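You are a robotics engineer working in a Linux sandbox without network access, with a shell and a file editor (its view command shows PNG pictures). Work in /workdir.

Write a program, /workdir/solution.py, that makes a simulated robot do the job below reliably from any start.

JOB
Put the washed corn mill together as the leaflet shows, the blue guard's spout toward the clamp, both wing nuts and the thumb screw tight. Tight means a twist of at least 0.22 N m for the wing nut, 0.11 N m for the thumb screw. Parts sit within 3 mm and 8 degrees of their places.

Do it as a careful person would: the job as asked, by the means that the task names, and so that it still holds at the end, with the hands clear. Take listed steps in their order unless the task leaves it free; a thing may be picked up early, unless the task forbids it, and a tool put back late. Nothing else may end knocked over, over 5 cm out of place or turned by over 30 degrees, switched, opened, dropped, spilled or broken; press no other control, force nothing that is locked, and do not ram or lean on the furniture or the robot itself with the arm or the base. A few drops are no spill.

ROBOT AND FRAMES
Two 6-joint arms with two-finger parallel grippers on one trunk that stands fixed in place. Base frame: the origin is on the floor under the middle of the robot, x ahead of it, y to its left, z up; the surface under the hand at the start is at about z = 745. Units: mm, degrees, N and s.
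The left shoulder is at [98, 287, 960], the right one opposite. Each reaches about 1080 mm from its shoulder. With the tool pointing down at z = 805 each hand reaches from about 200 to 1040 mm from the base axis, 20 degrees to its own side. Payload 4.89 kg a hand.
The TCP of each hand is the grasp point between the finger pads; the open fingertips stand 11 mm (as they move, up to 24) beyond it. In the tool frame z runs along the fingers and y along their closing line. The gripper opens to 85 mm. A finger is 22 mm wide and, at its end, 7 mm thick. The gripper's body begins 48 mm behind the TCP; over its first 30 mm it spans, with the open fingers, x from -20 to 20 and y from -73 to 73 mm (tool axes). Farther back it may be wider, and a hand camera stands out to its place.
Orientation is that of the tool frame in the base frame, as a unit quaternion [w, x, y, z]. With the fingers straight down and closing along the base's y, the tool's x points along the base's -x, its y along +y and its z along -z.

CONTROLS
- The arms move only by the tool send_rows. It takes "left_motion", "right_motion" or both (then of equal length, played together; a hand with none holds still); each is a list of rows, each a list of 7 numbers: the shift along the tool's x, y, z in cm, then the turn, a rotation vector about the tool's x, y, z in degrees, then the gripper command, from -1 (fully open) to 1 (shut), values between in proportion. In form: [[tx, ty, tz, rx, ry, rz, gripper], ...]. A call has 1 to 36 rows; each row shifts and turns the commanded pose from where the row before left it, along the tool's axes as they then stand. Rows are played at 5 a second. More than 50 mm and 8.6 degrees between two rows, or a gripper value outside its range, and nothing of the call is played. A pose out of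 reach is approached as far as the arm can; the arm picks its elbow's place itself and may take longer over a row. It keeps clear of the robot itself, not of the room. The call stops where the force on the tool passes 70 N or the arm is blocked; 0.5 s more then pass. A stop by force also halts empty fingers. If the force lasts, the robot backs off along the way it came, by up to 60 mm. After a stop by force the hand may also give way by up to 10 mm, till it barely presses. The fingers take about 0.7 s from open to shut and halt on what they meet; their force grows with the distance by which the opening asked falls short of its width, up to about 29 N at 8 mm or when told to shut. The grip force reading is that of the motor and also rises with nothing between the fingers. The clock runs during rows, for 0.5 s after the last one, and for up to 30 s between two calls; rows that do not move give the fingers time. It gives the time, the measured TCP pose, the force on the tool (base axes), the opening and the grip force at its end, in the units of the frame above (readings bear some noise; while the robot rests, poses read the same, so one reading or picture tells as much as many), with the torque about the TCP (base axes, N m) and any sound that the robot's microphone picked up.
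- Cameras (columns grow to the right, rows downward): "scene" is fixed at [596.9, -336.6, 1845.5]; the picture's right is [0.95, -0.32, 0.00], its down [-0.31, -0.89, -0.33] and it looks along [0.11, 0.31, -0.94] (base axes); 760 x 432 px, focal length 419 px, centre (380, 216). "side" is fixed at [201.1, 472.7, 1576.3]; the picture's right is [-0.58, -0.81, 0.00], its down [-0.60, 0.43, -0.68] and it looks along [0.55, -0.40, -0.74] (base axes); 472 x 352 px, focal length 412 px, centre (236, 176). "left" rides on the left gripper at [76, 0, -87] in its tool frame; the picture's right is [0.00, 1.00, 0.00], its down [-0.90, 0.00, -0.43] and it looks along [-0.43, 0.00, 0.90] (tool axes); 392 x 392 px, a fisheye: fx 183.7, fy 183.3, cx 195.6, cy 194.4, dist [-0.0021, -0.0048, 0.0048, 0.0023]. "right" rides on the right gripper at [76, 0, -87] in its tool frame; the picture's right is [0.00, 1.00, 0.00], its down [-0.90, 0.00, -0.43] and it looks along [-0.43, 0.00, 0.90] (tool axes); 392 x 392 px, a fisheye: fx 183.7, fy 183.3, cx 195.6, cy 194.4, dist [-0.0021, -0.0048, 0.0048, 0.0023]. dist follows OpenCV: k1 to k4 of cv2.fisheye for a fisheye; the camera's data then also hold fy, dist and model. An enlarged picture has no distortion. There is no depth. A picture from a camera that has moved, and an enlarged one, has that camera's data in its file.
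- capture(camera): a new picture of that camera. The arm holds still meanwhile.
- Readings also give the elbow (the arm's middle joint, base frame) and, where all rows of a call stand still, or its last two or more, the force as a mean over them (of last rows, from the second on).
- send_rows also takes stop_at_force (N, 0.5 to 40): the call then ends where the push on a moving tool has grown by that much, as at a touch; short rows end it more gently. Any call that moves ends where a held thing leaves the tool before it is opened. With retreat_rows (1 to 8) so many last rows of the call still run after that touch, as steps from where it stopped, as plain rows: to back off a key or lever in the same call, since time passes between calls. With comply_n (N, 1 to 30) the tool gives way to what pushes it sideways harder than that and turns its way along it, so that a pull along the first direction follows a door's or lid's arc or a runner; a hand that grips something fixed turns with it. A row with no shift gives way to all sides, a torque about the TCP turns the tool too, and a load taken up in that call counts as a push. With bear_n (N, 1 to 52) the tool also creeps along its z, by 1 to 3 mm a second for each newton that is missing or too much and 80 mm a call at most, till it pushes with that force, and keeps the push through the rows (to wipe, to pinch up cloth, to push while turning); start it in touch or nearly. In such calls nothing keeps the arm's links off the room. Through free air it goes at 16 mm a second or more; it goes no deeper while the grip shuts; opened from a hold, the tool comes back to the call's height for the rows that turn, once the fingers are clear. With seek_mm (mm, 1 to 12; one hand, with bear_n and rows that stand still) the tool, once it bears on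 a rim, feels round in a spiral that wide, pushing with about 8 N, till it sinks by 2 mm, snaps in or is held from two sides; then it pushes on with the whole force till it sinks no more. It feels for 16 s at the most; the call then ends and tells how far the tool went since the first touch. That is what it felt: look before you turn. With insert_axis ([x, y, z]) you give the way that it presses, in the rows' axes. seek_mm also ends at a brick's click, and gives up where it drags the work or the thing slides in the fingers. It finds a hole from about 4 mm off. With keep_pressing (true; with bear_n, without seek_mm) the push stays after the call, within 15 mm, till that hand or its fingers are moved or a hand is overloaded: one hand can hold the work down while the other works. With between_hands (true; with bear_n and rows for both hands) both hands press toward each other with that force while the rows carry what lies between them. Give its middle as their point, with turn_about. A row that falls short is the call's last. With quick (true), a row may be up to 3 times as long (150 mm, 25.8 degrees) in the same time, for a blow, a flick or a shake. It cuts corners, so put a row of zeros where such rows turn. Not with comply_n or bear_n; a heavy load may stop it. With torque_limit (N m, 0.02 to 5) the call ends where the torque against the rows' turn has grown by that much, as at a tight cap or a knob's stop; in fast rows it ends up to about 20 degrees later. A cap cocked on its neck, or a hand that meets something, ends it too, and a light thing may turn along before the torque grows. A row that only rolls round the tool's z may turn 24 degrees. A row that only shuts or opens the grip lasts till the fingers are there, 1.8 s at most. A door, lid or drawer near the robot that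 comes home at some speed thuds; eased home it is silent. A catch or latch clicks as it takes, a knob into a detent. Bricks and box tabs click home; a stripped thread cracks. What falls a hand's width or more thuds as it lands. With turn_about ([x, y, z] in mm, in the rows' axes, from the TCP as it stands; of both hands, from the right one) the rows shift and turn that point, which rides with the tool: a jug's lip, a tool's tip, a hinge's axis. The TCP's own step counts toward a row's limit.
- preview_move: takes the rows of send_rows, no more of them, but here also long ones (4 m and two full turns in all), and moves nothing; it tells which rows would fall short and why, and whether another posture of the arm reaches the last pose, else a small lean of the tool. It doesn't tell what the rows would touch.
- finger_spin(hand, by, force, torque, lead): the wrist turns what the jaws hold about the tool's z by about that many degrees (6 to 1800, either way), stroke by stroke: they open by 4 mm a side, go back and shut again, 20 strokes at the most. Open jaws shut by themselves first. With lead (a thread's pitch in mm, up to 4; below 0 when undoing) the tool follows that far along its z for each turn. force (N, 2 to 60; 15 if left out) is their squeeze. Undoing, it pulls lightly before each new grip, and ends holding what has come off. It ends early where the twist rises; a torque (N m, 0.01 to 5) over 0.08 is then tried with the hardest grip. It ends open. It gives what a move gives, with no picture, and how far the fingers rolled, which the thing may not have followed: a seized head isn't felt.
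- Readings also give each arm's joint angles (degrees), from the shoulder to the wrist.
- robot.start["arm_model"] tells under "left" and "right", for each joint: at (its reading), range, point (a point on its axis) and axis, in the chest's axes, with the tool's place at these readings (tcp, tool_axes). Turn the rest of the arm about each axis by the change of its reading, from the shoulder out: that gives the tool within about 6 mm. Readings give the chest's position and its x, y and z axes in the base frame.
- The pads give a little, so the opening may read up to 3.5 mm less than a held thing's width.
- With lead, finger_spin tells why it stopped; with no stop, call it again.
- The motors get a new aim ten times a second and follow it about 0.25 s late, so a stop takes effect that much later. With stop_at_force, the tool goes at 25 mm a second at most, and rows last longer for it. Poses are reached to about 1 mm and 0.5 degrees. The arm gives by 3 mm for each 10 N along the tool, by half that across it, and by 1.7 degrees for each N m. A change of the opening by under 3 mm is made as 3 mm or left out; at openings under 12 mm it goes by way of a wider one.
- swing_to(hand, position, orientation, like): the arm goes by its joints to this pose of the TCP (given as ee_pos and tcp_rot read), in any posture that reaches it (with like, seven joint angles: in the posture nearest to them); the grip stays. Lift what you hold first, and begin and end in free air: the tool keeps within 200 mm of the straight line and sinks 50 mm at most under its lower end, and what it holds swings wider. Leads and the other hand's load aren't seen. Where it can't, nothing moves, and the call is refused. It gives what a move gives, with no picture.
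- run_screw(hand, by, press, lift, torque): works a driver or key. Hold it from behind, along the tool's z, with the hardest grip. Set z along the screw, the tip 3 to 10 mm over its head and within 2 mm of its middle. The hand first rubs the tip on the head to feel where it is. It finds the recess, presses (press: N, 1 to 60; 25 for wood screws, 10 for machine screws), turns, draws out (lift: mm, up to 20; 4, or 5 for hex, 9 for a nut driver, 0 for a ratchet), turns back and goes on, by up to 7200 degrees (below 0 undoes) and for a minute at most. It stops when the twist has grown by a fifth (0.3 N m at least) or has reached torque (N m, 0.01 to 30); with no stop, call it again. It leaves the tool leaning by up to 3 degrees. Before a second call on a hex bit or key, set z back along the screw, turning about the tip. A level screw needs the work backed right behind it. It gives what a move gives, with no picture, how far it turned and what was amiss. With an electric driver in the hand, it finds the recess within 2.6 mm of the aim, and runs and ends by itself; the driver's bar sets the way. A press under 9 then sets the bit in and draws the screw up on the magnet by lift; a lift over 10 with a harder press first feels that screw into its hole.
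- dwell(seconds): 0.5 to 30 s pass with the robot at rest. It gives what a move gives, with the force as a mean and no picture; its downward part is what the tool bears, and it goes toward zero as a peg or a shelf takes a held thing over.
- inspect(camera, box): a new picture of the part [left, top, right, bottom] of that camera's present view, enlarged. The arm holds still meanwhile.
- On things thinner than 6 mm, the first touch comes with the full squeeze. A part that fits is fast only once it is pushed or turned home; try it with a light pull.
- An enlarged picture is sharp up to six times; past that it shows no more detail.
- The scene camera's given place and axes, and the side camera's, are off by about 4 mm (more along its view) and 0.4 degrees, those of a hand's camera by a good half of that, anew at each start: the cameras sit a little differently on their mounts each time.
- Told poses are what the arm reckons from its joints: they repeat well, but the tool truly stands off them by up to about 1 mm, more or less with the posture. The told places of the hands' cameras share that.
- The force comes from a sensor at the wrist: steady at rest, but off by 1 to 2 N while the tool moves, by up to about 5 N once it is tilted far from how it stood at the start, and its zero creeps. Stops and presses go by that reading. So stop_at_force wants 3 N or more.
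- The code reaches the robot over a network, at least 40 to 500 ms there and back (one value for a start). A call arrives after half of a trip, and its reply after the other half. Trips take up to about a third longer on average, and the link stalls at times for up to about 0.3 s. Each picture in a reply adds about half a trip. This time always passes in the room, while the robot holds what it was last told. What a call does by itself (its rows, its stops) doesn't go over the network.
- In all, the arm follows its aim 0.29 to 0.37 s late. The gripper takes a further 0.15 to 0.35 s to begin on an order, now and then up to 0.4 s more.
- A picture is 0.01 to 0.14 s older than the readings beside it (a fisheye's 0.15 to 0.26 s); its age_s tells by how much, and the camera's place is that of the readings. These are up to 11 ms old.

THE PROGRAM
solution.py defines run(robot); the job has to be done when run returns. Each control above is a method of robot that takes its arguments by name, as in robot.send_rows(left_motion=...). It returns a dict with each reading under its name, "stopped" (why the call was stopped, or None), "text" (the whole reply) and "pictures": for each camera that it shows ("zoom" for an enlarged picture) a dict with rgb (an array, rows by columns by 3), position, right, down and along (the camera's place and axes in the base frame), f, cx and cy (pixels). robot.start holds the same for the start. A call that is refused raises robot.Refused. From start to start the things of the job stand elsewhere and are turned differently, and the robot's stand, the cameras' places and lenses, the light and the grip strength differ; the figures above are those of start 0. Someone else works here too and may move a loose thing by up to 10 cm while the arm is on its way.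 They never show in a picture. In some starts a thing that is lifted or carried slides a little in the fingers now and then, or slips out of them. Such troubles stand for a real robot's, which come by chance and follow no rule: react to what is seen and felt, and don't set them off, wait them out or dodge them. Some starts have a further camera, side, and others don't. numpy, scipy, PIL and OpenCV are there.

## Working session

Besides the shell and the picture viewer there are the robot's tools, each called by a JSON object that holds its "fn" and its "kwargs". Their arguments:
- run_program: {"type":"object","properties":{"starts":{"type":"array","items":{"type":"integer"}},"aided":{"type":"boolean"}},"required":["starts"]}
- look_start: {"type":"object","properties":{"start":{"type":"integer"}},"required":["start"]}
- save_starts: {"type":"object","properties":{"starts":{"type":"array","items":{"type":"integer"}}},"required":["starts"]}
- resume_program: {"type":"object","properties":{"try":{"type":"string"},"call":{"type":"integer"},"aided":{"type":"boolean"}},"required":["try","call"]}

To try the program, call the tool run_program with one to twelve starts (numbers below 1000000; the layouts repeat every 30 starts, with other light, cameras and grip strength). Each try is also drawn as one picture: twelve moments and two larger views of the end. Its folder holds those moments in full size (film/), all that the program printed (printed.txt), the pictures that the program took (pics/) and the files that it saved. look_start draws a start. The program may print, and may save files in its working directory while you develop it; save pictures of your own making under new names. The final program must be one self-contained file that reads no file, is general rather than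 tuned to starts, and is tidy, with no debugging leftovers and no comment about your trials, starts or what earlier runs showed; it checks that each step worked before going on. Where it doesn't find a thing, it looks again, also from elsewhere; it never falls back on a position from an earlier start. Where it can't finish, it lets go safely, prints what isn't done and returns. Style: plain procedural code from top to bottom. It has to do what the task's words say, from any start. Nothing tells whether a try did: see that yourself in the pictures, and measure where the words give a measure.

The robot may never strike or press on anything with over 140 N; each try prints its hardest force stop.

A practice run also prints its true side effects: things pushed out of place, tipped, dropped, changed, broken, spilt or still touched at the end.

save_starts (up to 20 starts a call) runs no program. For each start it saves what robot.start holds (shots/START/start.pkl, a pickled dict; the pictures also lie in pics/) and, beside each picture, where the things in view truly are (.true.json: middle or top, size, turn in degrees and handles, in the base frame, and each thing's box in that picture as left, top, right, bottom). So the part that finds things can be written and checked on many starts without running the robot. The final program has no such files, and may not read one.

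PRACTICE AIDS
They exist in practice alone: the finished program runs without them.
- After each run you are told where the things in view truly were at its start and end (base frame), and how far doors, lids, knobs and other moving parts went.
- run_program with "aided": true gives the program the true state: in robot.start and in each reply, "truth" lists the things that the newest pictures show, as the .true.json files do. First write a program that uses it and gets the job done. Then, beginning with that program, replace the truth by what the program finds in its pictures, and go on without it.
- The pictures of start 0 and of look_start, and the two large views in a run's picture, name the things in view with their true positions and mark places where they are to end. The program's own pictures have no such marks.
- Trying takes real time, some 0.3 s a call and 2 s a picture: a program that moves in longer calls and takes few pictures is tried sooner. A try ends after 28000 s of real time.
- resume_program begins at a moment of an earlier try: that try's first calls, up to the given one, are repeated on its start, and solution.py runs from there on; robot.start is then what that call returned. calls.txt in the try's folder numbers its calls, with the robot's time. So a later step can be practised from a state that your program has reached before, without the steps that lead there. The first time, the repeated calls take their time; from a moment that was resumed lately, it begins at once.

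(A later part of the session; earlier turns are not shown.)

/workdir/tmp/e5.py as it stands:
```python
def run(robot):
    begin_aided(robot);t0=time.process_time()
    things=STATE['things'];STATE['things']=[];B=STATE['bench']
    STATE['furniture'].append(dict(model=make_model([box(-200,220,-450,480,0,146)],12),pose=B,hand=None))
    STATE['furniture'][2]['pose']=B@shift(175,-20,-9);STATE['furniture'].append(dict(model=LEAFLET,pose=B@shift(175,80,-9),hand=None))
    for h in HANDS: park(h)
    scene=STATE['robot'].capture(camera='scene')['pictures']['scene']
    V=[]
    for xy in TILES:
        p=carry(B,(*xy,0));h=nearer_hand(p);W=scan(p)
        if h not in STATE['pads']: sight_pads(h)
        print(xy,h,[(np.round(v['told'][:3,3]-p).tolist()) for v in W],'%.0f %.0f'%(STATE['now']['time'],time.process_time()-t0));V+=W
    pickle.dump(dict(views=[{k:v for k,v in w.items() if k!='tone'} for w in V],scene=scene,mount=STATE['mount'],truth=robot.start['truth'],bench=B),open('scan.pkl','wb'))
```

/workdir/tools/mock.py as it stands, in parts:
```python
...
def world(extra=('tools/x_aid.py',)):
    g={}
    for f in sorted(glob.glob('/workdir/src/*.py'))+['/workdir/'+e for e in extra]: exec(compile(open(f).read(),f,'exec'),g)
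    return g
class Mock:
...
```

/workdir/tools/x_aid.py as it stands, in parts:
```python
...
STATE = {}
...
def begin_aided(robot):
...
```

```bash
cd /workdir && cat tools/mock.py tools/build.py tools/dev.py tools/pk.py tools/truth.py tools/snaps.py py
```

```text
from dev import *
import glob,os
def world(extra=('tools/x_aid.py',)):
    g={}
    for f in sorted(glob.glob('/workdir/src/*.py'))+['/workdir/'+e for e in extra]: exec(compile(open(f).read(),f,'exec'),g)
    return g
class Mock:
    Refused=Exception
    def __init__(s,g,start):
        from truth import truth
        s.g=g;s.start=pickle.load(open(f'/workdir/shots/{start}/start.pkl','rb'));s.start['truth']=truth(start);s.r=dict(s.start)
    def send_rows(s,**k):
        g=s.g;R=g['Rotation'];r=s.r=dict(s.r,stopped=None)
        for h in g['HANDS']:
            if h+'_motion' in k:
                w,x,y,z=r[h+'_tcp_rot'];T=g['pose'](r[h+'_ee_pos'],R.from_quat([x,y,z,w]).as_matrix())
                for row in k[h+'_motion']:
                    assert np.linalg.norm(row[:3])<=5 and (np.linalg.norm(row[3:6])<=8.6 or (np.linalg.norm(row[:5])<1e-3 and abs(row[5])<=24)),row
                    T=T@g['pose'](np.array(row[:3])*10)@g['spin'](np.radians(row[3:6]));r['time']+=.2
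                x,y,z,w=R.from_matrix(T[:3,:3]).as_quat();r[h+'_tcp_rot']=[w,x,y,z];r[h+'_ee_pos']=list(T[:3,3]);r[h+'_opening']=42.6*(1-row[6])
        r['time']+=.7;return r
import sys,glob,base64,pickle
args=sys.argv[1:];tail=''
for a in [a for a in args if a.endswith('.pkl')]:
    args.remove(a);b=open(a,'rb').read();tail='\nSAVED=%r\n'%base64.b64encode(b);print('resume at call',pickle.loads(b)['calls'])
files=sorted(glob.glob('/workdir/src/*.py'))+args
open('/workdir/solution.py','w').write('\n\n'.join(open(f).read() for f in files)+tail)
import sys,pickle,json,glob,time
sys.path.insert(0,'/workdir/tools')
from pk import sheet
def load(*names):
    g={}
    for n in names: exec(compile(open(f'/workdir/src/{n}').read(),n,'exec'),g)
    return g
import numpy as np, cv2
from PIL import Image
def pic_file(f):
    p=json.load(open(f.replace('.png','.json')));p['rgb']=np.array(Image.open(f).convert('RGB'));return p
def draw(g,model,T,view,im=None,scale=2,reach=.3):
    if im is None: im=cv2.resize(view['rgb'],None,fx=scale,fy=scale,interpolation=cv2.INTER_CUBIC)
    k=g['seen_edges'](model,T,view)
    if len(k):
        P,_,_,m=g['edge_offsets'](model,T,view,k,reach)
        for p,mm in zip((g['project'](view,P)+.5)*scale-.5,m):
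            cv2.circle(im,(int(round(p[0]*16)),int(round(p[1]*16))),int(10*scale),(0,255,0) if mm>.4 else (0,255,255),-1,cv2.LINE_AA,4)
    return im
import pickle,sys
from PIL import Image,ImageDraw
import numpy as np
def sheet(ims,out,cols=4,labels=None,scale=1):
    ims=[Image.fromarray(np.ascontiguousarray(i)) for i in ims]
    if scale!=1: ims=[i.resize((int(i.width*scale),int(i.height*scale)),Image.LANCZOS) for i in ims]
    w=max(i.width for i in ims);h=max(i.height for i in ims)
    M=Image.new('RGB',(w*min(cols,len(ims)),h*((len(ims)+cols-1)//cols)))
    for k,im in enumerate(ims):
        if labels:
            d=ImageDraw.Draw(im);t=str(labels[k]);d.rectangle([0,0,6*len(t)+4,12],fill=(0,0,0));d.text((2,0),t,fill=(255,255,0))
        M.paste(im,((k%cols)*w,(k//cols)*h))
    M.save(out)
if __name__=='__main__':
    P=pickle.load(open(sys.argv[1],'rb'));a,b=int(sys.argv[3]),int(sys.argv[4]);I=range(a,min(b,len(P)))
    print(len(P));sheet([P[i]['rgb'] for i in I],sys.argv[2],4,[f"{i} {P[i].get('tag')}" for i in I])
import pickle,json,glob,sys
import numpy as np
def truth(s):
    out={}
    for f in sorted(glob.glob(f'/workdir/shots/{s}/pics/*.true.json')):
        for t in json.load(open(f))['things']:
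            out[(t['name'],tuple(t['centre']))]=t
    return list(out.values())
if __name__=='__main__':
    T={s:truth(s) for s in range(20)}
    names=sorted({t['name'] for s in T for t in T[s]})
    for n in names:
        print(n)
        for s in T:
            for t in T[s]:
                if t['name']==n: print('  ',s,[int(c) for c in t['centre']],[int(c) for c in t['size']],int(t['yaw']),t['tilt'],[int(c) for c in t['foot_top_z']], {k:v for k,v in t.items() if k not in('name','centre','size','yaw','tilt','foot_top_z','box')} or '')
import sys,glob
from PIL import Image
run,a,b=sys.argv[1],int(sys.argv[2]),int(sys.argv[3]);cols=int(sys.argv[4]) if len(sys.argv)>4 else 5;sc=float(sys.argv[5]) if len(sys.argv)>5 else .8
d=glob.glob('/workdir/runs/%s*'%run)[0]
fs=[f for f in sorted(glob.glob(d+'/snap*.jpg')) if a<=int(f[-7:-4])<=b];n=int(392*sc)
M=Image.new('RGB',(n*min(cols,len(fs)),n*((len(fs)+cols-1)//cols)))
for k,f in enumerate(fs): M.paste(Image.open(f).resize((n,n),Image.LANCZOS),(k%cols*n,k//cols*n))
M.save('/workdir/tmp/a.png');print(len(fs),'of',len(glob.glob(d+'/snap*.jpg')))
#!/bin/bash
OMP_NUM_THREADS=1 OPENBLAS_NUM_THREADS=1 PYTHONPATH=$PYTHONPATH:/workdir/tools exec python3 "$@"
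```

```bash
cd /workdir && cat > tmp/f0.py <<'EOF'
from mock import *
g=world(); globals().update(g)
from truth import truth
import collections
D=collections.defaultdict(list)
for s in range(20):
    r=Mock(g,s); begin_aided(r); B=STATE['bench']
    for t in r.start['truth']:
        D[t['name']].append(np.array(t['centre'])-B[:3,3])
for n,v in D.items():
    v=np.array(v);print('%-16s'%n,len(v),v.min(0),v.max(0))
EOF
./py tmp/f0.py
```

```text
mill body        20 [-83. -77.  72.] [49. 43. 72.]
auger            20 [-129. -373.    5.] [235. -54.  58.]
ring burr        20 [-155.  325.    2.] [ 46. 439.   4.]
hub burr         20 [-145.  299.    9.] [ 47. 434.   9.]
meal guard       20 [-25. 164.  11.] [ 66. 239.  11.]
thrust ring      20 [ -95. -424.    3.] [ 103. -321.    3.]
mill spring      20 [ -89. -421.    7.] [ 129. -307.    7.]
thrust cup       20 [-157. -307.   -3.] [219. -59.   6.]
mill yoke        20 [111. 310.   6.] [184. 407.  25.]
spacer sleeve    40 [-177.   18.   -1.] [ 70. 460.  15.]
fibre washer     40 [-111.  210.   12.] [-109.  270.   12.]
mill hopper      20 [ -93. -240.   42.] [ -77. -239.   42.]
wing nut         40 [-92. 163.  -2.] [241. 455.  10.]
```

View /workdir/start0/pics/000_scene.png

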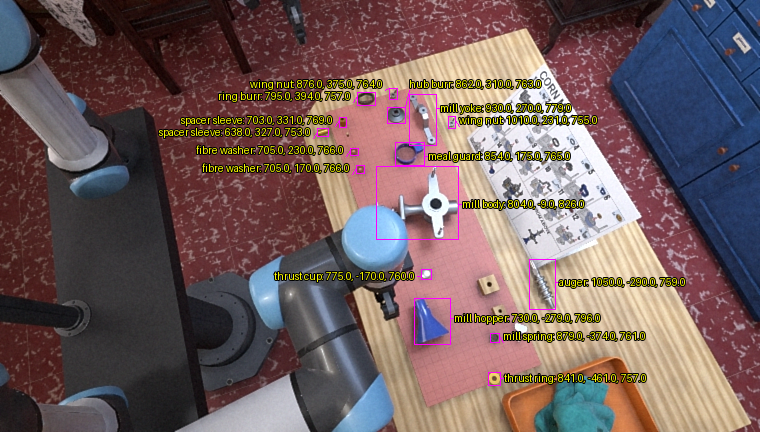

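```bash
cd /workdir && sed -i 's/^TILES = .*/TILES = [(x, y) for k, y in enumerate((385, 195, 5, -185, -365)) for x in (-125, 25, 175)[::(-1) ** k]]/' src/55_find.py && cat src/55_find.py | head -5 && ./py tools/build.py tools/x_aid.py tmp/e5.py && echo built
```

```text
# ---------------------------------------------------------------- searching the bench

TILE = 270
TILES = [(x, y) for k, y in enumerate((385, 195, 5, -185, -365)) for x in (-125, 25, 175)[::(-1) ** k]]

built
```

{"fn": "run_program", "kwargs": {"starts": [0,1,2,3,4,5,7,8,9,10], "aided": true}}

```text
start 0: the program ran to its end; ended at 91 s after 80 calls; force stops 0; side effects: none; picture: runs/016_start0/film.png
truly, at the start (base frame, mm): mill body middle [804.0, -9.0, 826.0], turned -15.0 degrees; auger middle [1050.0, -290.0, 759.0], turned 179.0 degrees; ring burr middle [795.0, 394.0, 757.0], turned 165.0 degrees; hub burr middle [862.0, 310.0, 763.0], turned 92.0 degrees; meal guard middle [854.0, 175.0, 765.0], turned -171.0 degrees; thrust ring middle [841.0, -461.0, 757.0], turned -143.0 degrees; mill spring middle [879.0, -374.0, 761.0], turned 174.0 degrees; thrust cup middle [775.0, -170.0, 760.0], turned -173.0 degrees; mill yoke middle [930.0, 270.0, 779.0], turned 0.0 degrees; spacer sleeve middle [638.0, 327.0, 753.0], turned 91.0 degrees; fibre washer middle [705.0, 230.0, 766.0], turned -90.0 degrees; spacer sleeve middle [703.0, 331.0, 769.0], turned -115.0 degrees; fibre washer middle [705.0, 170.0, 766.0], turned -90.0 degrees; mill hopper middle [730.0, -279.0, 796.0], turned 90.0 degrees; wing nut middle [876.0, 375.0, 764.0], turned -144.0 degrees; wing nut middle [1010.0, 231.0, 755.0], turned 42.0 degrees
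truly, at the end (base frame, mm): mill body middle [804.0, -9.0, 826.0], turned -15.0 degrees; auger middle [1050.0, -290.0, 759.0], turned 179.0 degrees; ring burr middle [795.0, 394.0, 757.0], turned 165.0 degrees; hub burr middle [862.0, 310.0, 763.0], turned 92.0 degrees; meal guard middle [854.0, 175.0, 765.0], turned -171.0 degrees; thrust ring middle [841.0, -461.0, 757.0], turned -143.0 degrees; mill spring middle [879.0, -374.0, 761.0], turned 174.0 degrees; thrust cup middle [775.0, -170.0, 760.0], turned -173.0 degrees; mill yoke middle [930.0, 270.0, 779.0], turned 0.0 degrees; spacer sleeve middle [638.0, 327.0, 753.0], turned 91.0 degrees; fibre washer middle [705.0, 230.0, 766.0], turned -90.0 degrees; spacer sleeve middle [703.0, 331.0, 769.0], turned -115.0 degrees; fibre washer middle [705.0, 170.0, 766.0], turned -90.0 degrees; mill hopper middle [730.0, -279.0, 796.0], turned 90.0 degrees; wing nut middle [876.0, 375.0, 764.0], turned -144.0 degrees; wing nut middle [1010.0, 231.0, 755.0], turned 42.0 degrees
(-125, 385) left [[-30.0, 95.0, 329.0], [-30.0, -95.0, 330.0]] 16 1
(25, 385) left [[-69.0, -95.0, 329.0], [-30.0, 95.0, 330.0]] 21 1
(175, 385) left [[-150.0, 96.0, 330.0], [-150.0, -96.0, 330.0]] 25 1
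(175, 195) left [[-150.0, 95.0, 330.0], [-230.0, -95.0, 330.0]] 29 1
(25, 195) left [[-110.0, -95.0, 330.0], [-30.0, 95.0, 330.0]] 33 1
(-125, 195) left [[-30.0, 95.0, 331.0], [-30.0, -95.0, 330.0]] 37 1
(-125, 5) right [[-30.0, -94.0, 331.0], [-71.0, 94.0, 330.0]] 54 3
(25, 5) right [[-190.0, 95.0, 331.0], [-70.0, -95.0, 331.0]] 59 3
(175, 5) right [[-150.0, -95.0, 331.0], [-271.0, 95.0, 330.0]] 63 3
(175, -185) right [[-190.0, 96.0, 330.0], [-149.0, -96.0, 330.0]] 69 3
(25, -185) right [[-31.0, -95.0, 330.0], [-70.0, 96.0, 332.0]] 73 3
(-125, -185) right [[-31.0, 95.0, 329.0], [-30.0, -95.0, 330.0]] 78 3
(-125, -365) right [[-30.0, 95.0, 330.0], [-30.0, -95.0, 331.0]] 82 3
(25, -365) right [[-29.0, -95.0, 330.0], [-29.0, 95.0, 331.0]] 86 3
(175, -365) right [[-150.0, 95.0, 330.0], [-150.0, -95.0, 329.0]] 91 3

start 1: the program ran to its end; ended at 87 s after 80 calls; force stops 0; side effects: none; picture: runs/016_start1/film.png
truly, at the start (base frame, mm): mill body middle [788.0, -25.0, 826.0], turned -88.0 degrees; auger middle [928.0, -148.0, 769.0], turned -90.0 degrees; ring burr middle [799.0, 449.0, 756.0], turned 34.0 degrees; hub burr middle [785.0, 310.0, 763.0], turned -90.0 degrees; meal guard middle [815.0, 223.0, 765.0], turned -6.0 degrees; thrust ring middle [763.0, -397.0, 757.0], turned 23.0 degrees; mill spring middle [783.0, -315.0, 761.0], turned -83.0 degrees; thrust cup middle [836.0, -166.0, 760.0], turned -36.0 degrees; mill yoke middle [958.0, 384.0, 779.0], turned -156.0 degrees; spacer sleeve middle [855.0, 329.0, 769.0], turned 155.0 degrees; fibre washer middle [705.0, 280.0, 766.0], turned -90.0 degrees; spacer sleeve middle [801.0, 376.0, 769.0], turned -38.0 degrees; fibre washer middle [705.0, 220.0, 766.0], turned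 -90.0 degrees; mill hopper middle [730.0, -229.0, 796.0], turned 90.0 degrees; wing nut middle [863.0, 385.0, 764.0], turned -90.0 degrees; wing nut middle [885.0, 174.0, 764.0], turned 75.0 degrees
truly, at the end (base frame, mm): mill body middle [788.0, -25.0, 826.0], turned -88.0 degrees; auger middle [928.0, -148.0, 769.0], turned -90.0 degrees; ring burr middle [799.0, 449.0, 756.0], turned 34.0 degrees; hub burr middle [785.0, 310.0, 763.0], turned -90.0 degrees; meal guard middle [815.0, 223.0, 765.0], turned -6.0 degrees; thrust ring middle [763.0, -397.0, 757.0], turned 23.0 degrees; mill spring middle [783.0, -315.0, 761.0], turned -83.0 degrees; thrust cup middle [836.0, -166.0, 760.0], turned -36.0 degrees; mill yoke middle [958.0, 384.0, 779.0], turned -156.0 degrees; spacer sleeve middle [855.0, 329.0, 769.0], turned 155.0 degrees; fibre washer middle [705.0, 280.0, 766.0], turned -90.0 degrees; spacer sleeve middle [801.0, 376.0, 769.0], turned -38.0 degrees; fibre washer middle [705.0, 220.0, 766.0], turned -90.0 degrees; mill hopper middle [730.0, -229.0, 796.0], turned 90.0 degrees; wing nut middle [863.0, 385.0, 764.0], turned -90.0 degrees; wing nut middle [885.0, 174.0, 764.0], turned 75.0 degrees
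(-125, 385) left [[-30.0, 95.0, 330.0], [-30.0, -96.0, 330.0]] 16 1
(25, 385) left [[-30.0, -95.0, 330.0], [-30.0, 96.0, 330.0]] 21 1
(175, 385) left [[-150.0, 95.0, 330.0], [-150.0, -95.0, 330.0]] 25 1
(175, 195) left [[-150.0, 95.0, 330.0], [-191.0, -96.0, 330.0]] 29 1
(25, 195) left [[-70.0, -95.0, 329.0], [-30.0, 95.0, 330.0]] 33 1
(-125, 195) left [[-30.0, 96.0, 329.0], [-30.0, -96.0, 330.0]] 37 1
(-125, 5) left [[-30.0, 96.0, 330.0], [-70.0, -95.0, 330.0]] 41 2
(25, 5) left [[-190.0, -96.0, 331.0], [-70.0, 95.0, 330.0]] 45 2
(175, 5) left [[-191.0, 95.0, 329.0], [-270.0, -95.0, 331.0]] 49 2
(175, -185) right [[-151.0, -94.0, 330.0], [-191.0, 95.0, 330.0]] 66 3
(25, -185) right [[-110.0, 96.0, 331.0], [-30.0, -95.0, 330.0]] 71 3
(-125, -185) right [[-30.0, -96.0, 330.0], [-30.0, 95.0, 330.0]] 75 3
(-125, -365) right [[-31.0, 95.0, 331.0], [-29.0, -95.0, 330.0]] 80 3
(25, -365) right [[-30.0, -95.0, 329.0], [-30.0, 94.0, 331.0]] 84 3
(175, -365) right [[-150.0, 96.0, 330.0], [-150.0, -95.0, 330.0]] 87 3

start 2: the program ran to its end; ended at 102 s after 80 calls; force stops 0; side effects: none; picture: runs/016_start2/film.png
truly, at the start (base frame, mm): mill body middle [864.0, -167.0, 826.0], turned 177.0 degrees; auger middle [718.0, -208.0, 768.0], turned -17.0 degrees; ring burr middle [861.0, 235.0, 758.0], turned 134.0 degrees; hub burr middle [670.0, 320.0, 763.0], turned 173.0 degrees; meal guard middle [851.0, 74.0, 765.0], turned 12.0 degrees; thrust ring middle [868.0, -509.0, 757.0], turned 39.0 degrees; mill spring middle [784.0, -501.0, 761.0], turned 20.0 degrees; thrust cup middle [1005.0, -394.0, 751.0], turned 129.0 degrees; mill yoke middle [959.0, 258.0, 779.0], turned -18.0 degrees; spacer sleeve middle [668.0, 249.0, 769.0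], turned -159.0 degrees; fibre washer middle [705.0, 180.0, 766.0], turned -90.0 degrees; spacer sleeve middle [796.0, 349.0, 760.0], turned -11.0 degrees; fibre washer middle [705.0, 120.0, 766.0], turned -90.0 degrees; mill hopper middle [730.0, -329.0, 796.0], turned 90.0 degrees; wing nut middle [743.0, 234.0, 764.0], turned 16.0 degrees; wing nut middle [816.0, 164.0, 764.0], turned 178.0 degrees
truly, at the end (base frame, mm): mill body middle [864.0, -167.0, 826.0], turned 177.0 degrees; auger middle [718.0, -208.0, 768.0], turned -17.0 degrees; ring burr middle [861.0, 235.0, 758.0], turned 134.0 degrees; hub burr middle [670.0, 320.0, 763.0], turned 173.0 degrees; meal guard middle [851.0, 74.0, 765.0], turned 12.0 degrees; thrust ring middle [868.0, -509.0, 757.0], turned 39.0 degrees; mill spring middle [784.0, -501.0, 761.0], turned 20.0 degrees; thrust cup middle [1005.0, -394.0, 751.0], turned 129.0 degrees; mill yoke middle [959.0, 258.0, 779.0], turned -18.0 degrees; spacer sleeve middle [668.0, 249.0, 769.0], turned -159.0 degrees; fibre washer middle [705.0, 180.0, 766.0], turned -90.0 degrees; spacer sleeve middle [796.0, 349.0, 760.0], turned -11.0 degrees; fibre washer middle [705.0, 120.0, 766.0], turned -90.0 degrees; mill hopper middle [730.0, -329.0, 796.0], turned 90.0 degrees; wing nut middle [743.0, 234.0, 764.0], turned 16.0 degrees; wing nut middle [816.0, 164.0, 764.0], turned 178.0 degrees
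(-125, 385) left [[-30.0, 94.0, 331.0], [-30.0, -96.0, 330.0]] 19 1
(25, 385) left [[-71.0, -95.0, 330.0], [-31.0, 95.0, 331.0]] 25 1
(175, 385) left [[-150.0, 95.0, 330.0], [-150.0, -95.0, 331.0]] 30 1
(175, 195) left [[-151.0, 94.0, 330.0], [-230.0, -95.0, 331.0]] 34 1
(25, 195) left [[-151.0, -95.0, 331.0], [-30.0, 94.0, 329.0]] 39 1
(-125, 195) left [[-30.0, 95.0, 329.0], [-30.0, -95.0, 329.0]] 44 1
(-125, 5) right [[-30.0, -95.0, 330.0], [-31.0, 95.0, 330.0]] 63 3
(25, 5) right [[-149.0, 95.0, 330.0], [-69.0, -95.0, 330.0]] 68 3
(175, 5) right [[-149.0, -95.0, 330.0], [-230.0, 95.0, 330.0]] 73 3
(175, -185) right [[-190.0, 94.0, 330.0], [-150.0, -95.0, 330.0]] 78 3
(25, -185) right [[-30.0, -95.0, 331.0], [-70.0, 95.0, 330.0]] 82 3
(-125, -185) right [[-30.0, 94.0, 330.0], [-30.0, -95.0, 330.0]] 87 3
(-125, -365) right [[-30.0, 96.0, 331.0], [-31.0, -95.0, 330.0]] 92 3
(25, -365) right [[-31.0, -95.0, 329.0], [-30.0, 94.0, 330.0]] 98 3
(175, -365) right [[-150.0, 96.0, 331.0], [-150.0, -96.0, 330.0]] 102 3

start 3: the program ran to its end; ended at 121 s after 80 calls; force stops 0; side effects: none; picture: runs/016_start3/film.png
truly, at the start (base frame, mm): mill body middle [782.0, -22.0, 826.0], turned 67.0 degrees; auger middle [870.0, -189.0, 769.0], turned -3.0 degrees; ring burr middle [849.0, 361.0, 758.0], turned -169.0 degrees; hub burr middle [835.0, 260.0, 763.0], turned -90.0 degrees; meal guard middle [845.0, 165.0, 765.0], turned -180.0 degrees; thrust ring middle [948.0, -428.0, 757.0], turned -72.0 degrees; mill spring middle [857.0, -417.0, 761.0], turned 58.0 degrees; thrust cup middle [951.0, -213.0, 760.0], turned 140.0 degrees; mill yoke middle [997.0, 286.0, 777.0], turned -82.0 degrees; spacer sleeve middle [742.0, 360.0,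 769.0], turned 87.0 degrees; fibre washer middle [755.0, 230.0, 766.0], turned -90.0 degrees; spacer sleeve middle [713.0, 399.0, 760.0], turned -96.0 degrees; fibre washer middle [755.0, 170.0, 766.0], turned -90.0 degrees; mill hopper middle [780.0, -279.0, 796.0], turned 90.0 degrees; wing nut middle [915.0, 367.0, 764.0], turned -55.0 degrees; wing nut middle [922.0, 193.0, 764.0], turned 3.0 degrees
truly, at the end (base frame, mm): mill body middle [782.0, -22.0, 826.0], turned 67.0 degrees; auger middle [870.0, -189.0, 769.0], turned -3.0 degrees; ring burr middle [849.0, 361.0, 758.0], turned -169.0 degrees; hub burr middle [835.0, 260.0, 763.0], turned -90.0 degrees; meal guard middle [845.0, 165.0, 765.0], turned -180.0 degrees; thrust ring middle [948.0, -428.0, 757.0], turned -72.0 degrees; mill spring middle [857.0, -417.0, 761.0], turned 58.0 degrees; thrust cup middle [951.0, -213.0, 760.0], turned 140.0 degrees; mill yoke middle [997.0, 286.0, 777.0], turned -82.0 degrees; spacer sleeve middle [742.0, 360.0, 769.0], turned 87.0 degrees; fibre washer middle [755.0, 230.0, 766.0], turned -90.0 degrees; spacer sleeve middle [713.0, 399.0, 760.0], turned -96.0 degrees; fibre washer middle [755.0, 170.0, 766.0], turned -90.0 degrees; mill hopper middle [780.0, -279.0, 796.0], turned 90.0 degrees; wing nut middle [915.0, 367.0, 764.0], turned -55.0 degrees; wing nut middle [922.0, 193.0, 764.0], turned 3.0 degrees
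(-125, 385) left [[-30.0, 95.0, 329.0], [-31.0, -94.0, 330.0]] 24 1
(25, 385) left [[-70.0, -96.0, 330.0], [-70.0, 95.0, 330.0]] 31 1
(175, 385) left [[-190.0, 95.0, 330.0], [-191.0, -96.0, 330.0]] 36 1
(175, 195) left [[-190.0, 95.0, 329.0], [-230.0, -95.0, 330.0]] 41 2
(25, 195) left [[-150.0, -96.0, 329.0], [-69.0, 95.0, 331.0]] 47 2
(-125, 195) left [[-30.0, 95.0, 330.0], [-30.0, -96.0, 330.0]] 52 2
(-125, 5) right [[-30.0, -94.0, 330.0], [-110.0, 94.0, 330.0]] 74 3
(25, 5) right [[-190.0, 94.0, 330.0], [-110.0, -95.0, 330.0]] 81 3
(175, 5) right [[-190.0, -96.0, 330.0], [-310.0, 96.0, 330.0]] 86 3
(175, -185) right [[-230.0, 95.0, 330.0], [-190.0, -95.0, 330.0]] 92 3
(25, -185) right [[-70.0, -95.0, 330.0], [-110.0, 94.0, 330.0]] 98 3
(-125, -185) right [[-30.0, 95.0, 330.0], [-30.0, -95.0, 331.0]] 103 3
(-125, -365) right [[-30.0, 95.0, 330.0], [-30.0, -95.0, 331.0]] 109 3
(25, -365) right [[-70.0, -95.0, 330.0], [-70.0, 95.0, 330.0]] 114 3
(175, -365) right [[-190.0, 95.0, 330.0], [-189.0, -96.0, 331.0]] 120 3

start 4: the program ran to its end; ended at 101 s after 80 calls; force stops 0; side effects: none; picture: runs/016_start4/film.png
truly, at the start (base frame, mm): mill body middle [880.0, -82.0, 826.0], turned 12.0 degrees; auger middle [871.0, -240.0, 769.0], turned 88.0 degrees; ring burr middle [789.0, 320.0, 758.0], turned 93.0 degrees; hub burr middle [835.0, 210.0, 763.0], turned -90.0 degrees; meal guard middle [876.0, 90.0, 765.0], turned 2.0 degrees; thrust ring middle [882.0, -471.0, 757.0], turned -157.0 degrees; mill spring middle [868.0, -397.0, 761.0], turned 52.0 degrees; thrust cup middle [1055.0, -355.0, 751.0], turned 3.0 degrees; mill yoke middle [980.0, 220.0, 779.0], turned 0.0 degrees; spacer sleeve middle [692.0, 339.0, 753.0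], turned 87.0 degrees; fibre washer middle [755.0, 180.0, 766.0], turned -90.0 degrees; spacer sleeve middle [923.0, 349.0, 760.0], turned -13.0 degrees; fibre washer middle [755.0, 120.0, 766.0], turned -90.0 degrees; mill hopper middle [780.0, -329.0, 796.0], turned 90.0 degrees; wing nut middle [944.0, 280.0, 764.0], turned 82.0 degrees; wing nut middle [923.0, 174.0, 764.0], turned 176.0 degrees
truly, at the end (base frame, mm): mill body middle [880.0, -82.0, 826.0], turned 12.0 degrees; auger middle [871.0, -240.0, 769.0], turned 88.0 degrees; ring burr middle [789.0, 320.0, 758.0], turned 93.0 degrees; hub burr middle [835.0, 210.0, 763.0], turned -90.0 degrees; meal guard middle [876.0, 90.0, 765.0], turned 2.0 degrees; thrust ring middle [882.0, -471.0, 757.0], turned -157.0 degrees; mill spring middle [868.0, -397.0, 761.0], turned 52.0 degrees; thrust cup middle [1055.0, -355.0, 751.0], turned 3.0 degrees; mill yoke middle [980.0, 220.0, 779.0], turned 0.0 degrees; spacer sleeve middle [692.0, 339.0, 753.0], turned 87.0 degrees; fibre washer middle [755.0, 180.0, 766.0], turned -90.0 degrees; spacer sleeve middle [923.0, 349.0, 760.0], turned -13.0 degrees; fibre washer middle [755.0, 120.0, 766.0], turned -90.0 degrees; mill hopper middle [780.0, -329.0, 796.0], turned 90.0 degrees; wing nut middle [944.0, 280.0, 764.0], turned 82.0 degrees; wing nut middle [923.0, 174.0, 764.0], turned 176.0 degrees
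(-125, 385) left [[-30.0, 94.0, 330.0], [-31.0, -96.0, 329.0]] 18 1
(25, 385) left [[-110.0, -95.0, 330.0], [-70.0, 95.0, 330.0]] 24 1
(175, 385) left [[-150.0, 95.0, 330.0], [-190.0, -95.0, 331.0]] 29 1
(175, 195) left [[-190.0, 95.0, 330.0], [-270.0, -95.0, 330.0]] 33 1
(25, 195) left [[-150.0, -94.0, 330.0], [-69.0, 95.0, 330.0]] 38 2
(-125, 195) left [[-31.0, 95.0, 330.0], [-70.0, -95.0, 330.0]] 42 2
(-125, 5) right [[-30.0, -95.0, 329.0], [-70.0, 95.0, 330.0]] 62 3
(25, 5) right [[-190.0, 94.0, 330.0], [-70.0, -95.0, 330.0]] 67 3
(175, 5) right [[-190.0, -95.0, 330.0], [-270.0, 94.0, 330.0]] 72 3
(175, -185) right [[-190.0, 95.0, 330.0], [-190.0, -94.0, 331.0]] 77 3
(25, -185) right [[-70.0, -96.0, 330.0], [-110.0, 96.0, 330.0]] 81 3
(-125, -185) right [[-29.0, 95.0, 331.0], [-30.0, -96.0, 330.0]] 86 3
(-125, -365) right [[-30.0, 95.0, 330.0], [-30.0, -95.0, 330.0]] 91 3
(25, -365) right [[-71.0, -95.0, 329.0], [-70.0, 95.0, 330.0]] 96 3
(175, -365) right [[-190.0, 95.0, 330.0], [-189.0, -95.0, 329.0]] 100 3

start 5: the program ran to its end; ended at 91 s after 80 calls; force stops 0; side effects: none; picture: runs/016_start5/film.png
truly, at the start (base frame, mm): mill body middle [757.0, -101.0, 826.0], turned 57.0 degrees; auger middle [975.0, -378.0, 812.0], turned 90.0 degrees; ring burr middle [678.0, 316.0, 758.0], turned -155.0 degrees; hub burr middle [770.0, 282.0, 763.0], turned 119.0 degrees; meal guard middle [795.0, 115.0, 765.0], turned 180.0 degrees; thrust ring middle [785.0, -476.0, 757.0], turned 121.0 degrees; mill spring middle [917.0, -504.0, 761.0], turned -36.0 degrees; thrust cup middle [939.0, -243.0, 760.0], turned 30.0 degrees; mill yoke middle [955.0, 235.0, 779.0], turned 32.0 degrees; spacer sleeve middle [639.0, 235.0,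 753.0], turned 90.0 degrees; fibre washer middle [705.0, 180.0, 766.0], turned -90.0 degrees; spacer sleeve middle [849.0, 223.0, 769.0], turned -87.0 degrees; fibre washer middle [705.0, 120.0, 766.0], turned -90.0 degrees; mill hopper middle [730.0, -329.0, 796.0], turned 90.0 degrees; wing nut middle [852.0, 303.0, 764.0], turned -67.0 degrees; wing nut middle [882.0, 105.0, 764.0], turned 45.0 degrees
truly, at the end (base frame, mm): mill body middle [757.0, -101.0, 826.0], turned 57.0 degrees; auger middle [975.0, -378.0, 812.0], turned 90.0 degrees; ring burr middle [678.0, 316.0, 758.0], turned -155.0 degrees; hub burr middle [770.0, 282.0, 763.0], turned 119.0 degrees; meal guard middle [795.0, 115.0, 765.0], turned 180.0 degrees; thrust ring middle [785.0, -476.0, 757.0], turned 121.0 degrees; mill spring middle [917.0, -504.0, 761.0], turned -36.0 degrees; thrust cup middle [939.0, -243.0, 760.0], turned 30.0 degrees; mill yoke middle [955.0, 235.0, 779.0], turned 32.0 degrees; spacer sleeve middle [639.0, 235.0, 753.0], turned 90.0 degrees; fibre washer middle [705.0, 180.0, 766.0], turned -90.0 degrees; spacer sleeve middle [849.0, 223.0, 769.0], turned -87.0 degrees; fibre washer middle [705.0, 120.0, 766.0], turned -90.0 degrees; mill hopper middle [730.0, -329.0, 796.0], turned 90.0 degrees; wing nut middle [852.0, 303.0, 764.0], turned -67.0 degrees; wing nut middle [882.0, 105.0, 764.0], turned 45.0 degrees
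(-125, 385) left [[-30.0, 95.0, 330.0], [-30.0, -94.0, 331.0]] 18 1
(25, 385) left [[-70.0, -96.0, 329.0], [-31.0, 95.0, 330.0]] 24 1
(175, 385) left [[-150.0, 95.0, 331.0], [-151.0, -95.0, 330.0]] 27 1
(175, 195) left [[-150.0, 95.0, 330.0], [-230.0, -95.0, 331.0]] 31 1
(25, 195) left [[-150.0, -96.0, 330.0], [-30.0, 95.0, 330.0]] 35 2
(-125, 195) left [[-29.0, 95.0, 330.0], [-31.0, -95.0, 330.0]] 39 2
(-125, 5) right [[-30.0, -95.0, 330.0], [-30.0, 94.0, 330.0]] 56 3
(25, 5) right [[-150.0, 95.0, 330.0], [-70.0, -95.0, 330.0]] 61 3
(175, 5) right [[-149.0, -96.0, 330.0], [-229.0, 95.0, 329.0]] 64 3
(175, -185) right [[-191.0, 94.0, 330.0], [-151.0, -94.0, 330.0]] 69 3
(25, -185) right [[-31.0, -94.0, 331.0], [-71.0, 94.0, 330.0]] 72 3
(-125, -185) right [[-31.0, 95.0, 329.0], [-30.0, -94.0, 331.0]] 77 3
(-125, -365) right [[-31.0, 94.0, 331.0], [-31.0, -95.0, 330.0]] 81 3
(25, -365) right [[-30.0, -95.0, 330.0], [-31.0, 95.0, 330.0]] 86 3
(175, -365) right [[-150.0, 95.0, 330.0], [-150.0, -95.0, 329.0]] 91 3

start 7: the program ran to its end; ended at 104 s after 80 calls; force stops 0; side effects: none; picture: runs/016_start7/film.png
truly, at the start (base frame, mm): mill body middle [786.0, -20.0, 826.0], turned 133.0 degrees; auger middle [691.0, -310.0, 768.0], turned -141.0 degrees; ring burr middle [785.0, 400.0, 758.0], turned -90.0 degrees; hub burr middle [785.0, 310.0, 763.0], turned -90.0 degrees; meal guard middle [830.0, 185.0, 765.0], turned 81.0 degrees; thrust ring middle [821.0, -414.0, 757.0], turned -106.0 degrees; mill spring middle [836.0, -312.0, 761.0], turned -74.0 degrees; thrust cup middle [1034.0, -293.0, 751.0], turned -175.0 degrees; mill yoke middle [968.0, 354.0, 777.0], turned 106.0 degrees; spacer sleeve middle [668.0, 338.0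, 769.0], turned 168.0 degrees; fibre washer middle [705.0, 280.0, 766.0], turned -90.0 degrees; spacer sleeve middle [676.0, 391.0, 769.0], turned -83.0 degrees; fibre washer middle [705.0, 220.0, 766.0], turned -90.0 degrees; mill hopper middle [730.0, -229.0, 796.0], turned 90.0 degrees; wing nut middle [895.0, 450.0, 759.0], turned -88.0 degrees; wing nut middle [867.0, 265.0, 764.0], turned 28.0 degrees
truly, at the end (base frame, mm): mill body middle [786.0, -20.0, 826.0], turned 133.0 degrees; auger middle [691.0, -310.0, 768.0], turned -141.0 degrees; ring burr middle [785.0, 400.0, 758.0], turned -90.0 degrees; hub burr middle [785.0, 310.0, 763.0], turned -90.0 degrees; meal guard middle [830.0, 185.0, 765.0], turned 81.0 degrees; thrust ring middle [821.0, -414.0, 757.0], turned -106.0 degrees; mill spring middle [836.0, -312.0, 761.0], turned -74.0 degrees; thrust cup middle [1034.0, -293.0, 751.0], turned -175.0 degrees; mill yoke middle [968.0, 354.0, 777.0], turned 106.0 degrees; spacer sleeve middle [668.0, 338.0, 769.0], turned 168.0 degrees; fibre washer middle [705.0, 280.0, 766.0], turned -90.0 degrees; spacer sleeve middle [676.0, 391.0, 769.0], turned -83.0 degrees; fibre washer middle [705.0, 220.0, 766.0], turned -90.0 degrees; mill hopper middle [730.0, -229.0, 796.0], turned 90.0 degrees; wing nut middle [895.0, 450.0, 759.0], turned -88.0 degrees; wing nut middle [867.0, 265.0, 764.0], turned 28.0 degrees
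(-125, 385) left [[-30.0, 94.0, 330.0], [-30.0, -96.0, 330.0]] 18 1
(25, 385) left [[-29.0, -95.0, 330.0], [-30.0, 95.0, 330.0]] 25 1
(175, 385) left [[-150.0, 95.0, 330.0], [-150.0, -95.0, 329.0]] 30 1
(175, 195) left [[-150.0, 95.0, 331.0], [-190.0, -95.0, 330.0]] 34 1
(25, 195) left [[-71.0, -94.0, 330.0], [-30.0, 95.0, 330.0]] 39 1
(-125, 195) left [[-30.0, 95.0, 331.0], [-30.0, -95.0, 330.0]] 44 1
(-125, 5) left [[-30.0, 96.0, 330.0], [-71.0, -96.0, 330.0]] 49 2
(25, 5) left [[-190.0, -95.0, 331.0], [-70.0, 95.0, 330.0]] 54 2
(175, 5) left [[-150.0, 95.0, 330.0], [-270.0, -95.0, 330.0]] 58 2
(175, -185) right [[-150.0, -95.0, 330.0], [-191.0, 95.0, 330.0]] 78 3
(25, -185) right [[-110.0, 95.0, 331.0], [-30.0, -95.0, 330.0]] 84 3
(-125, -185) right [[-30.0, -94.0, 330.0], [-31.0, 95.0, 330.0]] 89 3
(-125, -365) right [[-30.0, 94.0, 330.0], [-30.0, -95.0, 330.0]] 94 3
(25, -365) right [[-30.0, -94.0, 329.0], [-29.0, 95.0, 330.0]] 99 3
(175, -365) right [[-149.0, 95.0, 331.0], [-150.0, -95.0, 331.0]] 104 3

start 8: the program ran to its end; ended at 88 s after 80 calls; force stops 0; side effects: none; picture: runs/016_start8/film.png
truly, at the start (base frame, mm): mill body middle [813.0, -16.0, 826.0], turned 8.0 degrees; auger middle [952.0, -363.0, 769.0], turned -135.0 degrees; ring burr middle [738.0, 381.0, 758.0], turned -99.0 degrees; hub burr middle [785.0, 310.0, 763.0], turned -90.0 degrees; meal guard middle [881.0, 225.0, 765.0], turned 1.0 degrees; thrust ring middle [825.0, -414.0, 757.0], turned -22.0 degrees; mill spring middle [778.0, -358.0, 761.0], turned -154.0 degrees; thrust cup middle [658.0, -126.0, 758.0], turned -98.0 degrees; mill yoke middle [963.0, 410.0, 777.0], turned 46.0 degrees; spacer sleeve middle [670.0, 373.0, 769.0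], turned 162.0 degrees; fibre washer middle [705.0, 280.0, 766.0], turned -90.0 degrees; spacer sleeve middle [804.0, 467.0, 753.0], turned 179.0 degrees; fibre washer middle [705.0, 220.0, 766.0], turned -90.0 degrees; mill hopper middle [730.0, -229.0, 796.0], turned 90.0 degrees; wing nut middle [856.0, 311.0, 764.0], turned -120.0 degrees; wing nut middle [1004.0, 257.0, 755.0], turned -102.0 degrees
truly, at the end (base frame, mm): mill body middle [813.0, -16.0, 826.0], turned 8.0 degrees; auger middle [952.0, -363.0, 769.0], turned -135.0 degrees; ring burr middle [738.0, 381.0, 758.0], turned -99.0 degrees; hub burr middle [785.0, 310.0, 763.0], turned -90.0 degrees; meal guard middle [881.0, 225.0, 765.0], turned 1.0 degrees; thrust ring middle [825.0, -414.0, 757.0], turned -22.0 degrees; mill spring middle [778.0, -358.0, 761.0], turned -154.0 degrees; thrust cup middle [658.0, -126.0, 758.0], turned -98.0 degrees; mill yoke middle [963.0, 410.0, 777.0], turned 46.0 degrees; spacer sleeve middle [670.0, 373.0, 769.0], turned 162.0 degrees; fibre washer middle [705.0, 280.0, 766.0], turned -90.0 degrees; spacer sleeve middle [804.0, 467.0, 753.0], turned 179.0 degrees; fibre washer middle [705.0, 220.0, 766.0], turned -90.0 degrees; mill hopper middle [730.0, -229.0, 796.0], turned 90.0 degrees; wing nut middle [856.0, 311.0, 764.0], turned -120.0 degrees; wing nut middle [1004.0, 257.0, 755.0], turned -102.0 degrees
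(-125, 385) left [[-31.0, 96.0, 330.0], [-30.0, -95.0, 330.0]] 17 1
(25, 385) left [[-30.0, -95.0, 329.0], [-30.0, 95.0, 331.0]] 22 1
(175, 385) left [[-150.0, 94.0, 331.0], [-151.0, -96.0, 329.0]] 26 1
(175, 195) left [[-150.0, 95.0, 330.0], [-190.0, -95.0, 330.0]] 30 1
(25, 195) left [[-69.0, -95.0, 330.0], [-30.0, 95.0, 330.0]] 33 1
(-125, 195) left [[-31.0, 95.0, 330.0], [-30.0, -96.0, 330.0]] 37 1
(-125, 5) left [[-30.0, 95.0, 331.0], [-70.0, -94.0, 330.0]] 42 2
(25, 5) left [[-190.0, -95.0, 330.0], [-70.0, 95.0, 330.0]] 46 2
(175, 5) left [[-149.0, 94.0, 330.0], [-270.0, -96.0, 330.0]] 50 2
(175, -185) right [[-150.0, -94.0, 330.0], [-190.0, 95.0, 331.0]] 68 3
(25, -185) right [[-110.0, 95.0, 330.0], [-30.0, -95.0, 330.0]] 72 3
(-125, -185) right [[-30.0, -96.0, 329.0], [-31.0, 95.0, 330.0]] 76 3
(-125, -365) right [[-30.0, 94.0, 330.0], [-29.0, -96.0, 330.0]] 80 3
(25, -365) right [[-30.0, -95.0, 329.0], [-70.0, 95.0, 330.0]] 84 3
(175, -365) right [[-150.0, 96.0, 330.0], [-150.0, -95.0, 329.0]] 88 3

start 9: the program ran to its end; ended at 106 s after 80 calls; force stops 0; side effects: none; picture: runs/016_start9/film.png
truly, at the start (base frame, mm): mill body middle [836.0, -21.0, 826.0], turned -1.0 degrees; auger middle [827.0, -159.0, 769.0], turned 107.0 degrees; ring burr middle [902.0, 385.0, 758.0], turned -49.0 degrees; hub burr middle [884.0, 271.0, 763.0], turned -89.0 degrees; meal guard middle [896.0, 177.0, 765.0], turned -179.0 degrees; thrust ring middle [1017.0, -357.0, 757.0], turned 140.0 degrees; mill spring middle [963.0, -390.0, 761.0], turned -28.0 degrees; thrust cup middle [1067.0, -337.0, 760.0], turned 158.0 degrees; mill yoke middle [1048.0, 377.0, 779.0], turned -13.0 degrees; spacer sleeve middle [828.0, 398.0,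 769.0], turned -30.0 degrees; fibre washer middle [804.0, 240.0, 766.0], turned -89.0 degrees; spacer sleeve middle [831.0, 340.0, 769.0], turned 156.0 degrees; fibre washer middle [805.0, 180.0, 766.0], turned -89.0 degrees; mill hopper middle [837.0, -269.0, 796.0], turned 91.0 degrees; wing nut middle [961.0, 348.0, 764.0], turned -89.0 degrees; wing nut middle [940.0, 244.0, 764.0], turned 76.0 degrees
truly, at the end (base frame, mm): mill body middle [836.0, -21.0, 826.0], turned -1.0 degrees; auger middle [827.0, -159.0, 769.0], turned 107.0 degrees; ring burr middle [902.0, 385.0, 758.0], turned -49.0 degrees; hub burr middle [884.0, 271.0, 763.0], turned -89.0 degrees; meal guard middle [896.0, 177.0, 765.0], turned -179.0 degrees; thrust ring middle [1017.0, -357.0, 757.0], turned 140.0 degrees; mill spring middle [963.0, -390.0, 761.0], turned -28.0 degrees; thrust cup middle [1067.0, -337.0, 760.0], turned 158.0 degrees; mill yoke middle [1048.0, 377.0, 779.0], turned -13.0 degrees; spacer sleeve middle [828.0, 398.0, 769.0], turned -30.0 degrees; fibre washer middle [804.0, 240.0, 766.0], turned -89.0 degrees; spacer sleeve middle [831.0, 340.0, 769.0], turned 156.0 degrees; fibre washer middle [805.0, 180.0, 766.0], turned -89.0 degrees; mill hopper middle [837.0, -269.0, 796.0], turned 91.0 degrees; wing nut middle [961.0, 348.0, 764.0], turned -89.0 degrees; wing nut middle [940.0, 244.0, 764.0], turned 76.0 degrees
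(-125, 385) left [[-30.0, 94.0, 330.0], [-30.0, -95.0, 330.0]] 21 1
(25, 385) left [[-110.0, -95.0, 330.0], [-110.0, 95.0, 330.0]] 27 1
(175, 385) left [[-190.0, 96.0, 330.0], [-229.0, -95.0, 330.0]] 31 1
(175, 195) left [[-229.0, 94.0, 330.0], [-270.0, -94.0, 331.0]] 36 1
(25, 195) left [[-190.0, -94.0, 331.0], [-111.0, 95.0, 331.0]] 41 1
(-125, 195) left [[-30.0, 94.0, 330.0], [-70.0, -95.0, 331.0]] 46 2
(-125, 5) right [[-30.0, -94.0, 330.0], [-150.0, 95.0, 330.0]] 66 3
(25, 5) right [[-230.0, 95.0, 330.0], [-150.0, -95.0, 330.0]] 72 3
(175, 5) right [[-230.0, -95.0, 330.0], [-350.0, 95.0, 331.0]] 77 3
(175, -185) right [[-270.0, 95.0, 331.0], [-191.0, -95.0, 330.0]] 82 3
(25, -185) right [[-111.0, -95.0, 330.0], [-150.0, 96.0, 331.0]] 86 3
(-125, -185) right [[-70.0, 95.0, 331.0], [-30.0, -96.0, 330.0]] 91 3
(-125, -365) right [[-30.0, 96.0, 330.0], [-29.0, -96.0, 331.0]] 96 3
(25, -365) right [[-110.0, -96.0, 330.0], [-110.0, 96.0, 330.0]] 101 3
(175, -365) right [[-230.0, 95.0, 330.0], [-230.0, -95.0, 329.0]] 106 3

start 10: the program ran to its end; ended at 118 s after 80 calls; force stops 0; side effects: none; picture: runs/016_start10/film.png
truly, at the start (base frame, mm): mill body middle [815.0, -2.0, 826.0], turned -90.0 degrees; auger middle [686.0, -94.0, 769.0], turned 158.0 degrees; ring burr middle [757.0, 375.0, 758.0], turned 1.0 degrees; hub burr middle [785.0, 293.0, 763.0], turned -13.0 degrees; meal guard middle [795.0, 165.0, 765.0], turned -180.0 degrees; thrust ring middle [855.0, -451.0, 757.0], turned -113.0 degrees; mill spring middle [760.0, -427.0, 761.0], turned 153.0 degrees; thrust cup middle [1023.0, -309.0, 751.0], turned 34.0 degrees; mill yoke middle [977.0, 286.0, 777.0], turned 117.0 degrees; spacer sleeve middle [885.0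, 415.0, 753.0], turned -1.0 degrees; fibre washer middle [705.0, 230.0, 766.0], turned -90.0 degrees; spacer sleeve middle [688.0, 411.0, 753.0], turned -3.0 degrees; fibre washer middle [705.0, 170.0, 766.0], turned -90.0 degrees; mill hopper middle [730.0, -279.0, 796.0], turned 90.0 degrees; wing nut middle [813.0, 372.0, 764.0], turned -1.0 degrees; wing nut middle [922.0, 146.0, 764.0], turned 95.0 degrees
truly, at the end (base frame, mm): mill body middle [815.0, -2.0, 826.0], turned -90.0 degrees; auger middle [686.0, -94.0, 769.0], turned 158.0 degrees; ring burr middle [757.0, 375.0, 758.0], turned 1.0 degrees; hub burr middle [785.0, 293.0, 763.0], turned -13.0 degrees; meal guard middle [795.0, 165.0, 765.0], turned -180.0 degrees; thrust ring middle [855.0, -451.0, 757.0], turned -113.0 degrees; mill spring middle [760.0, -427.0, 761.0], turned 153.0 degrees; thrust cup middle [1023.0, -309.0, 751.0], turned 34.0 degrees; mill yoke middle [977.0, 286.0, 777.0], turned 117.0 degrees; spacer sleeve middle [885.0, 415.0, 753.0], turned -1.0 degrees; fibre washer middle [705.0, 230.0, 766.0], turned -90.0 degrees; spacer sleeve middle [688.0, 411.0, 753.0], turned -3.0 degrees; fibre washer middle [705.0, 170.0, 766.0], turned -90.0 degrees; mill hopper middle [730.0, -279.0, 796.0], turned 90.0 degrees; wing nut middle [813.0, 372.0, 764.0], turned -1.0 degrees; wing nut middle [922.0, 146.0, 764.0], turned 95.0 degrees
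(-125, 385) left [[-31.0, 94.0, 330.0], [-30.0, -95.0, 330.0]] 21 1
(25, 385) left [[-70.0, -94.0, 330.0], [-31.0, 95.0, 330.0]] 28 1
(175, 385) left [[-151.0, 95.0, 331.0], [-149.0, -95.0, 331.0]] 33 1
(175, 195) left [[-150.0, 95.0, 330.0], [-230.0, -95.0, 330.0]] 39 1
(25, 195) left [[-110.0, -94.0, 330.0], [-30.0, 95.0, 331.0]] 44 1
(-125, 195) left [[-31.0, 95.0, 330.0], [-30.0, -94.0, 330.0]] 50 2
(-125, 5) right [[-30.0, -95.0, 330.0], [-70.0, 95.0, 329.0]] 72 3
(25, 5) right [[-190.0, 95.0, 330.0], [-70.0, -95.0, 330.0]] 78 3
(175, 5) right [[-150.0, -95.0, 329.0], [-269.0, 95.0, 331.0]] 84 3
(175, -185) right [[-190.0, 95.0, 330.0], [-150.0, -95.0, 330.0]] 90 3
(25, -185) right [[-31.0, -95.0, 330.0], [-70.0, 95.0, 330.0]] 95 3
(-125, -185) right [[-31.0, 96.0, 329.0], [-30.0, -95.0, 330.0]] 101 3
(-125, -365) right [[-30.0, 96.0, 330.0], [-31.0, -95.0, 330.0]] 106 3
(25, -365) right [[-30.0, -95.0, 329.0], [-30.0, 96.0, 330.0]] 112 3
(175, -365) right [[-150.0, 94.0, 330.0], [-150.0, -95.0, 330.0]] 118 3
```

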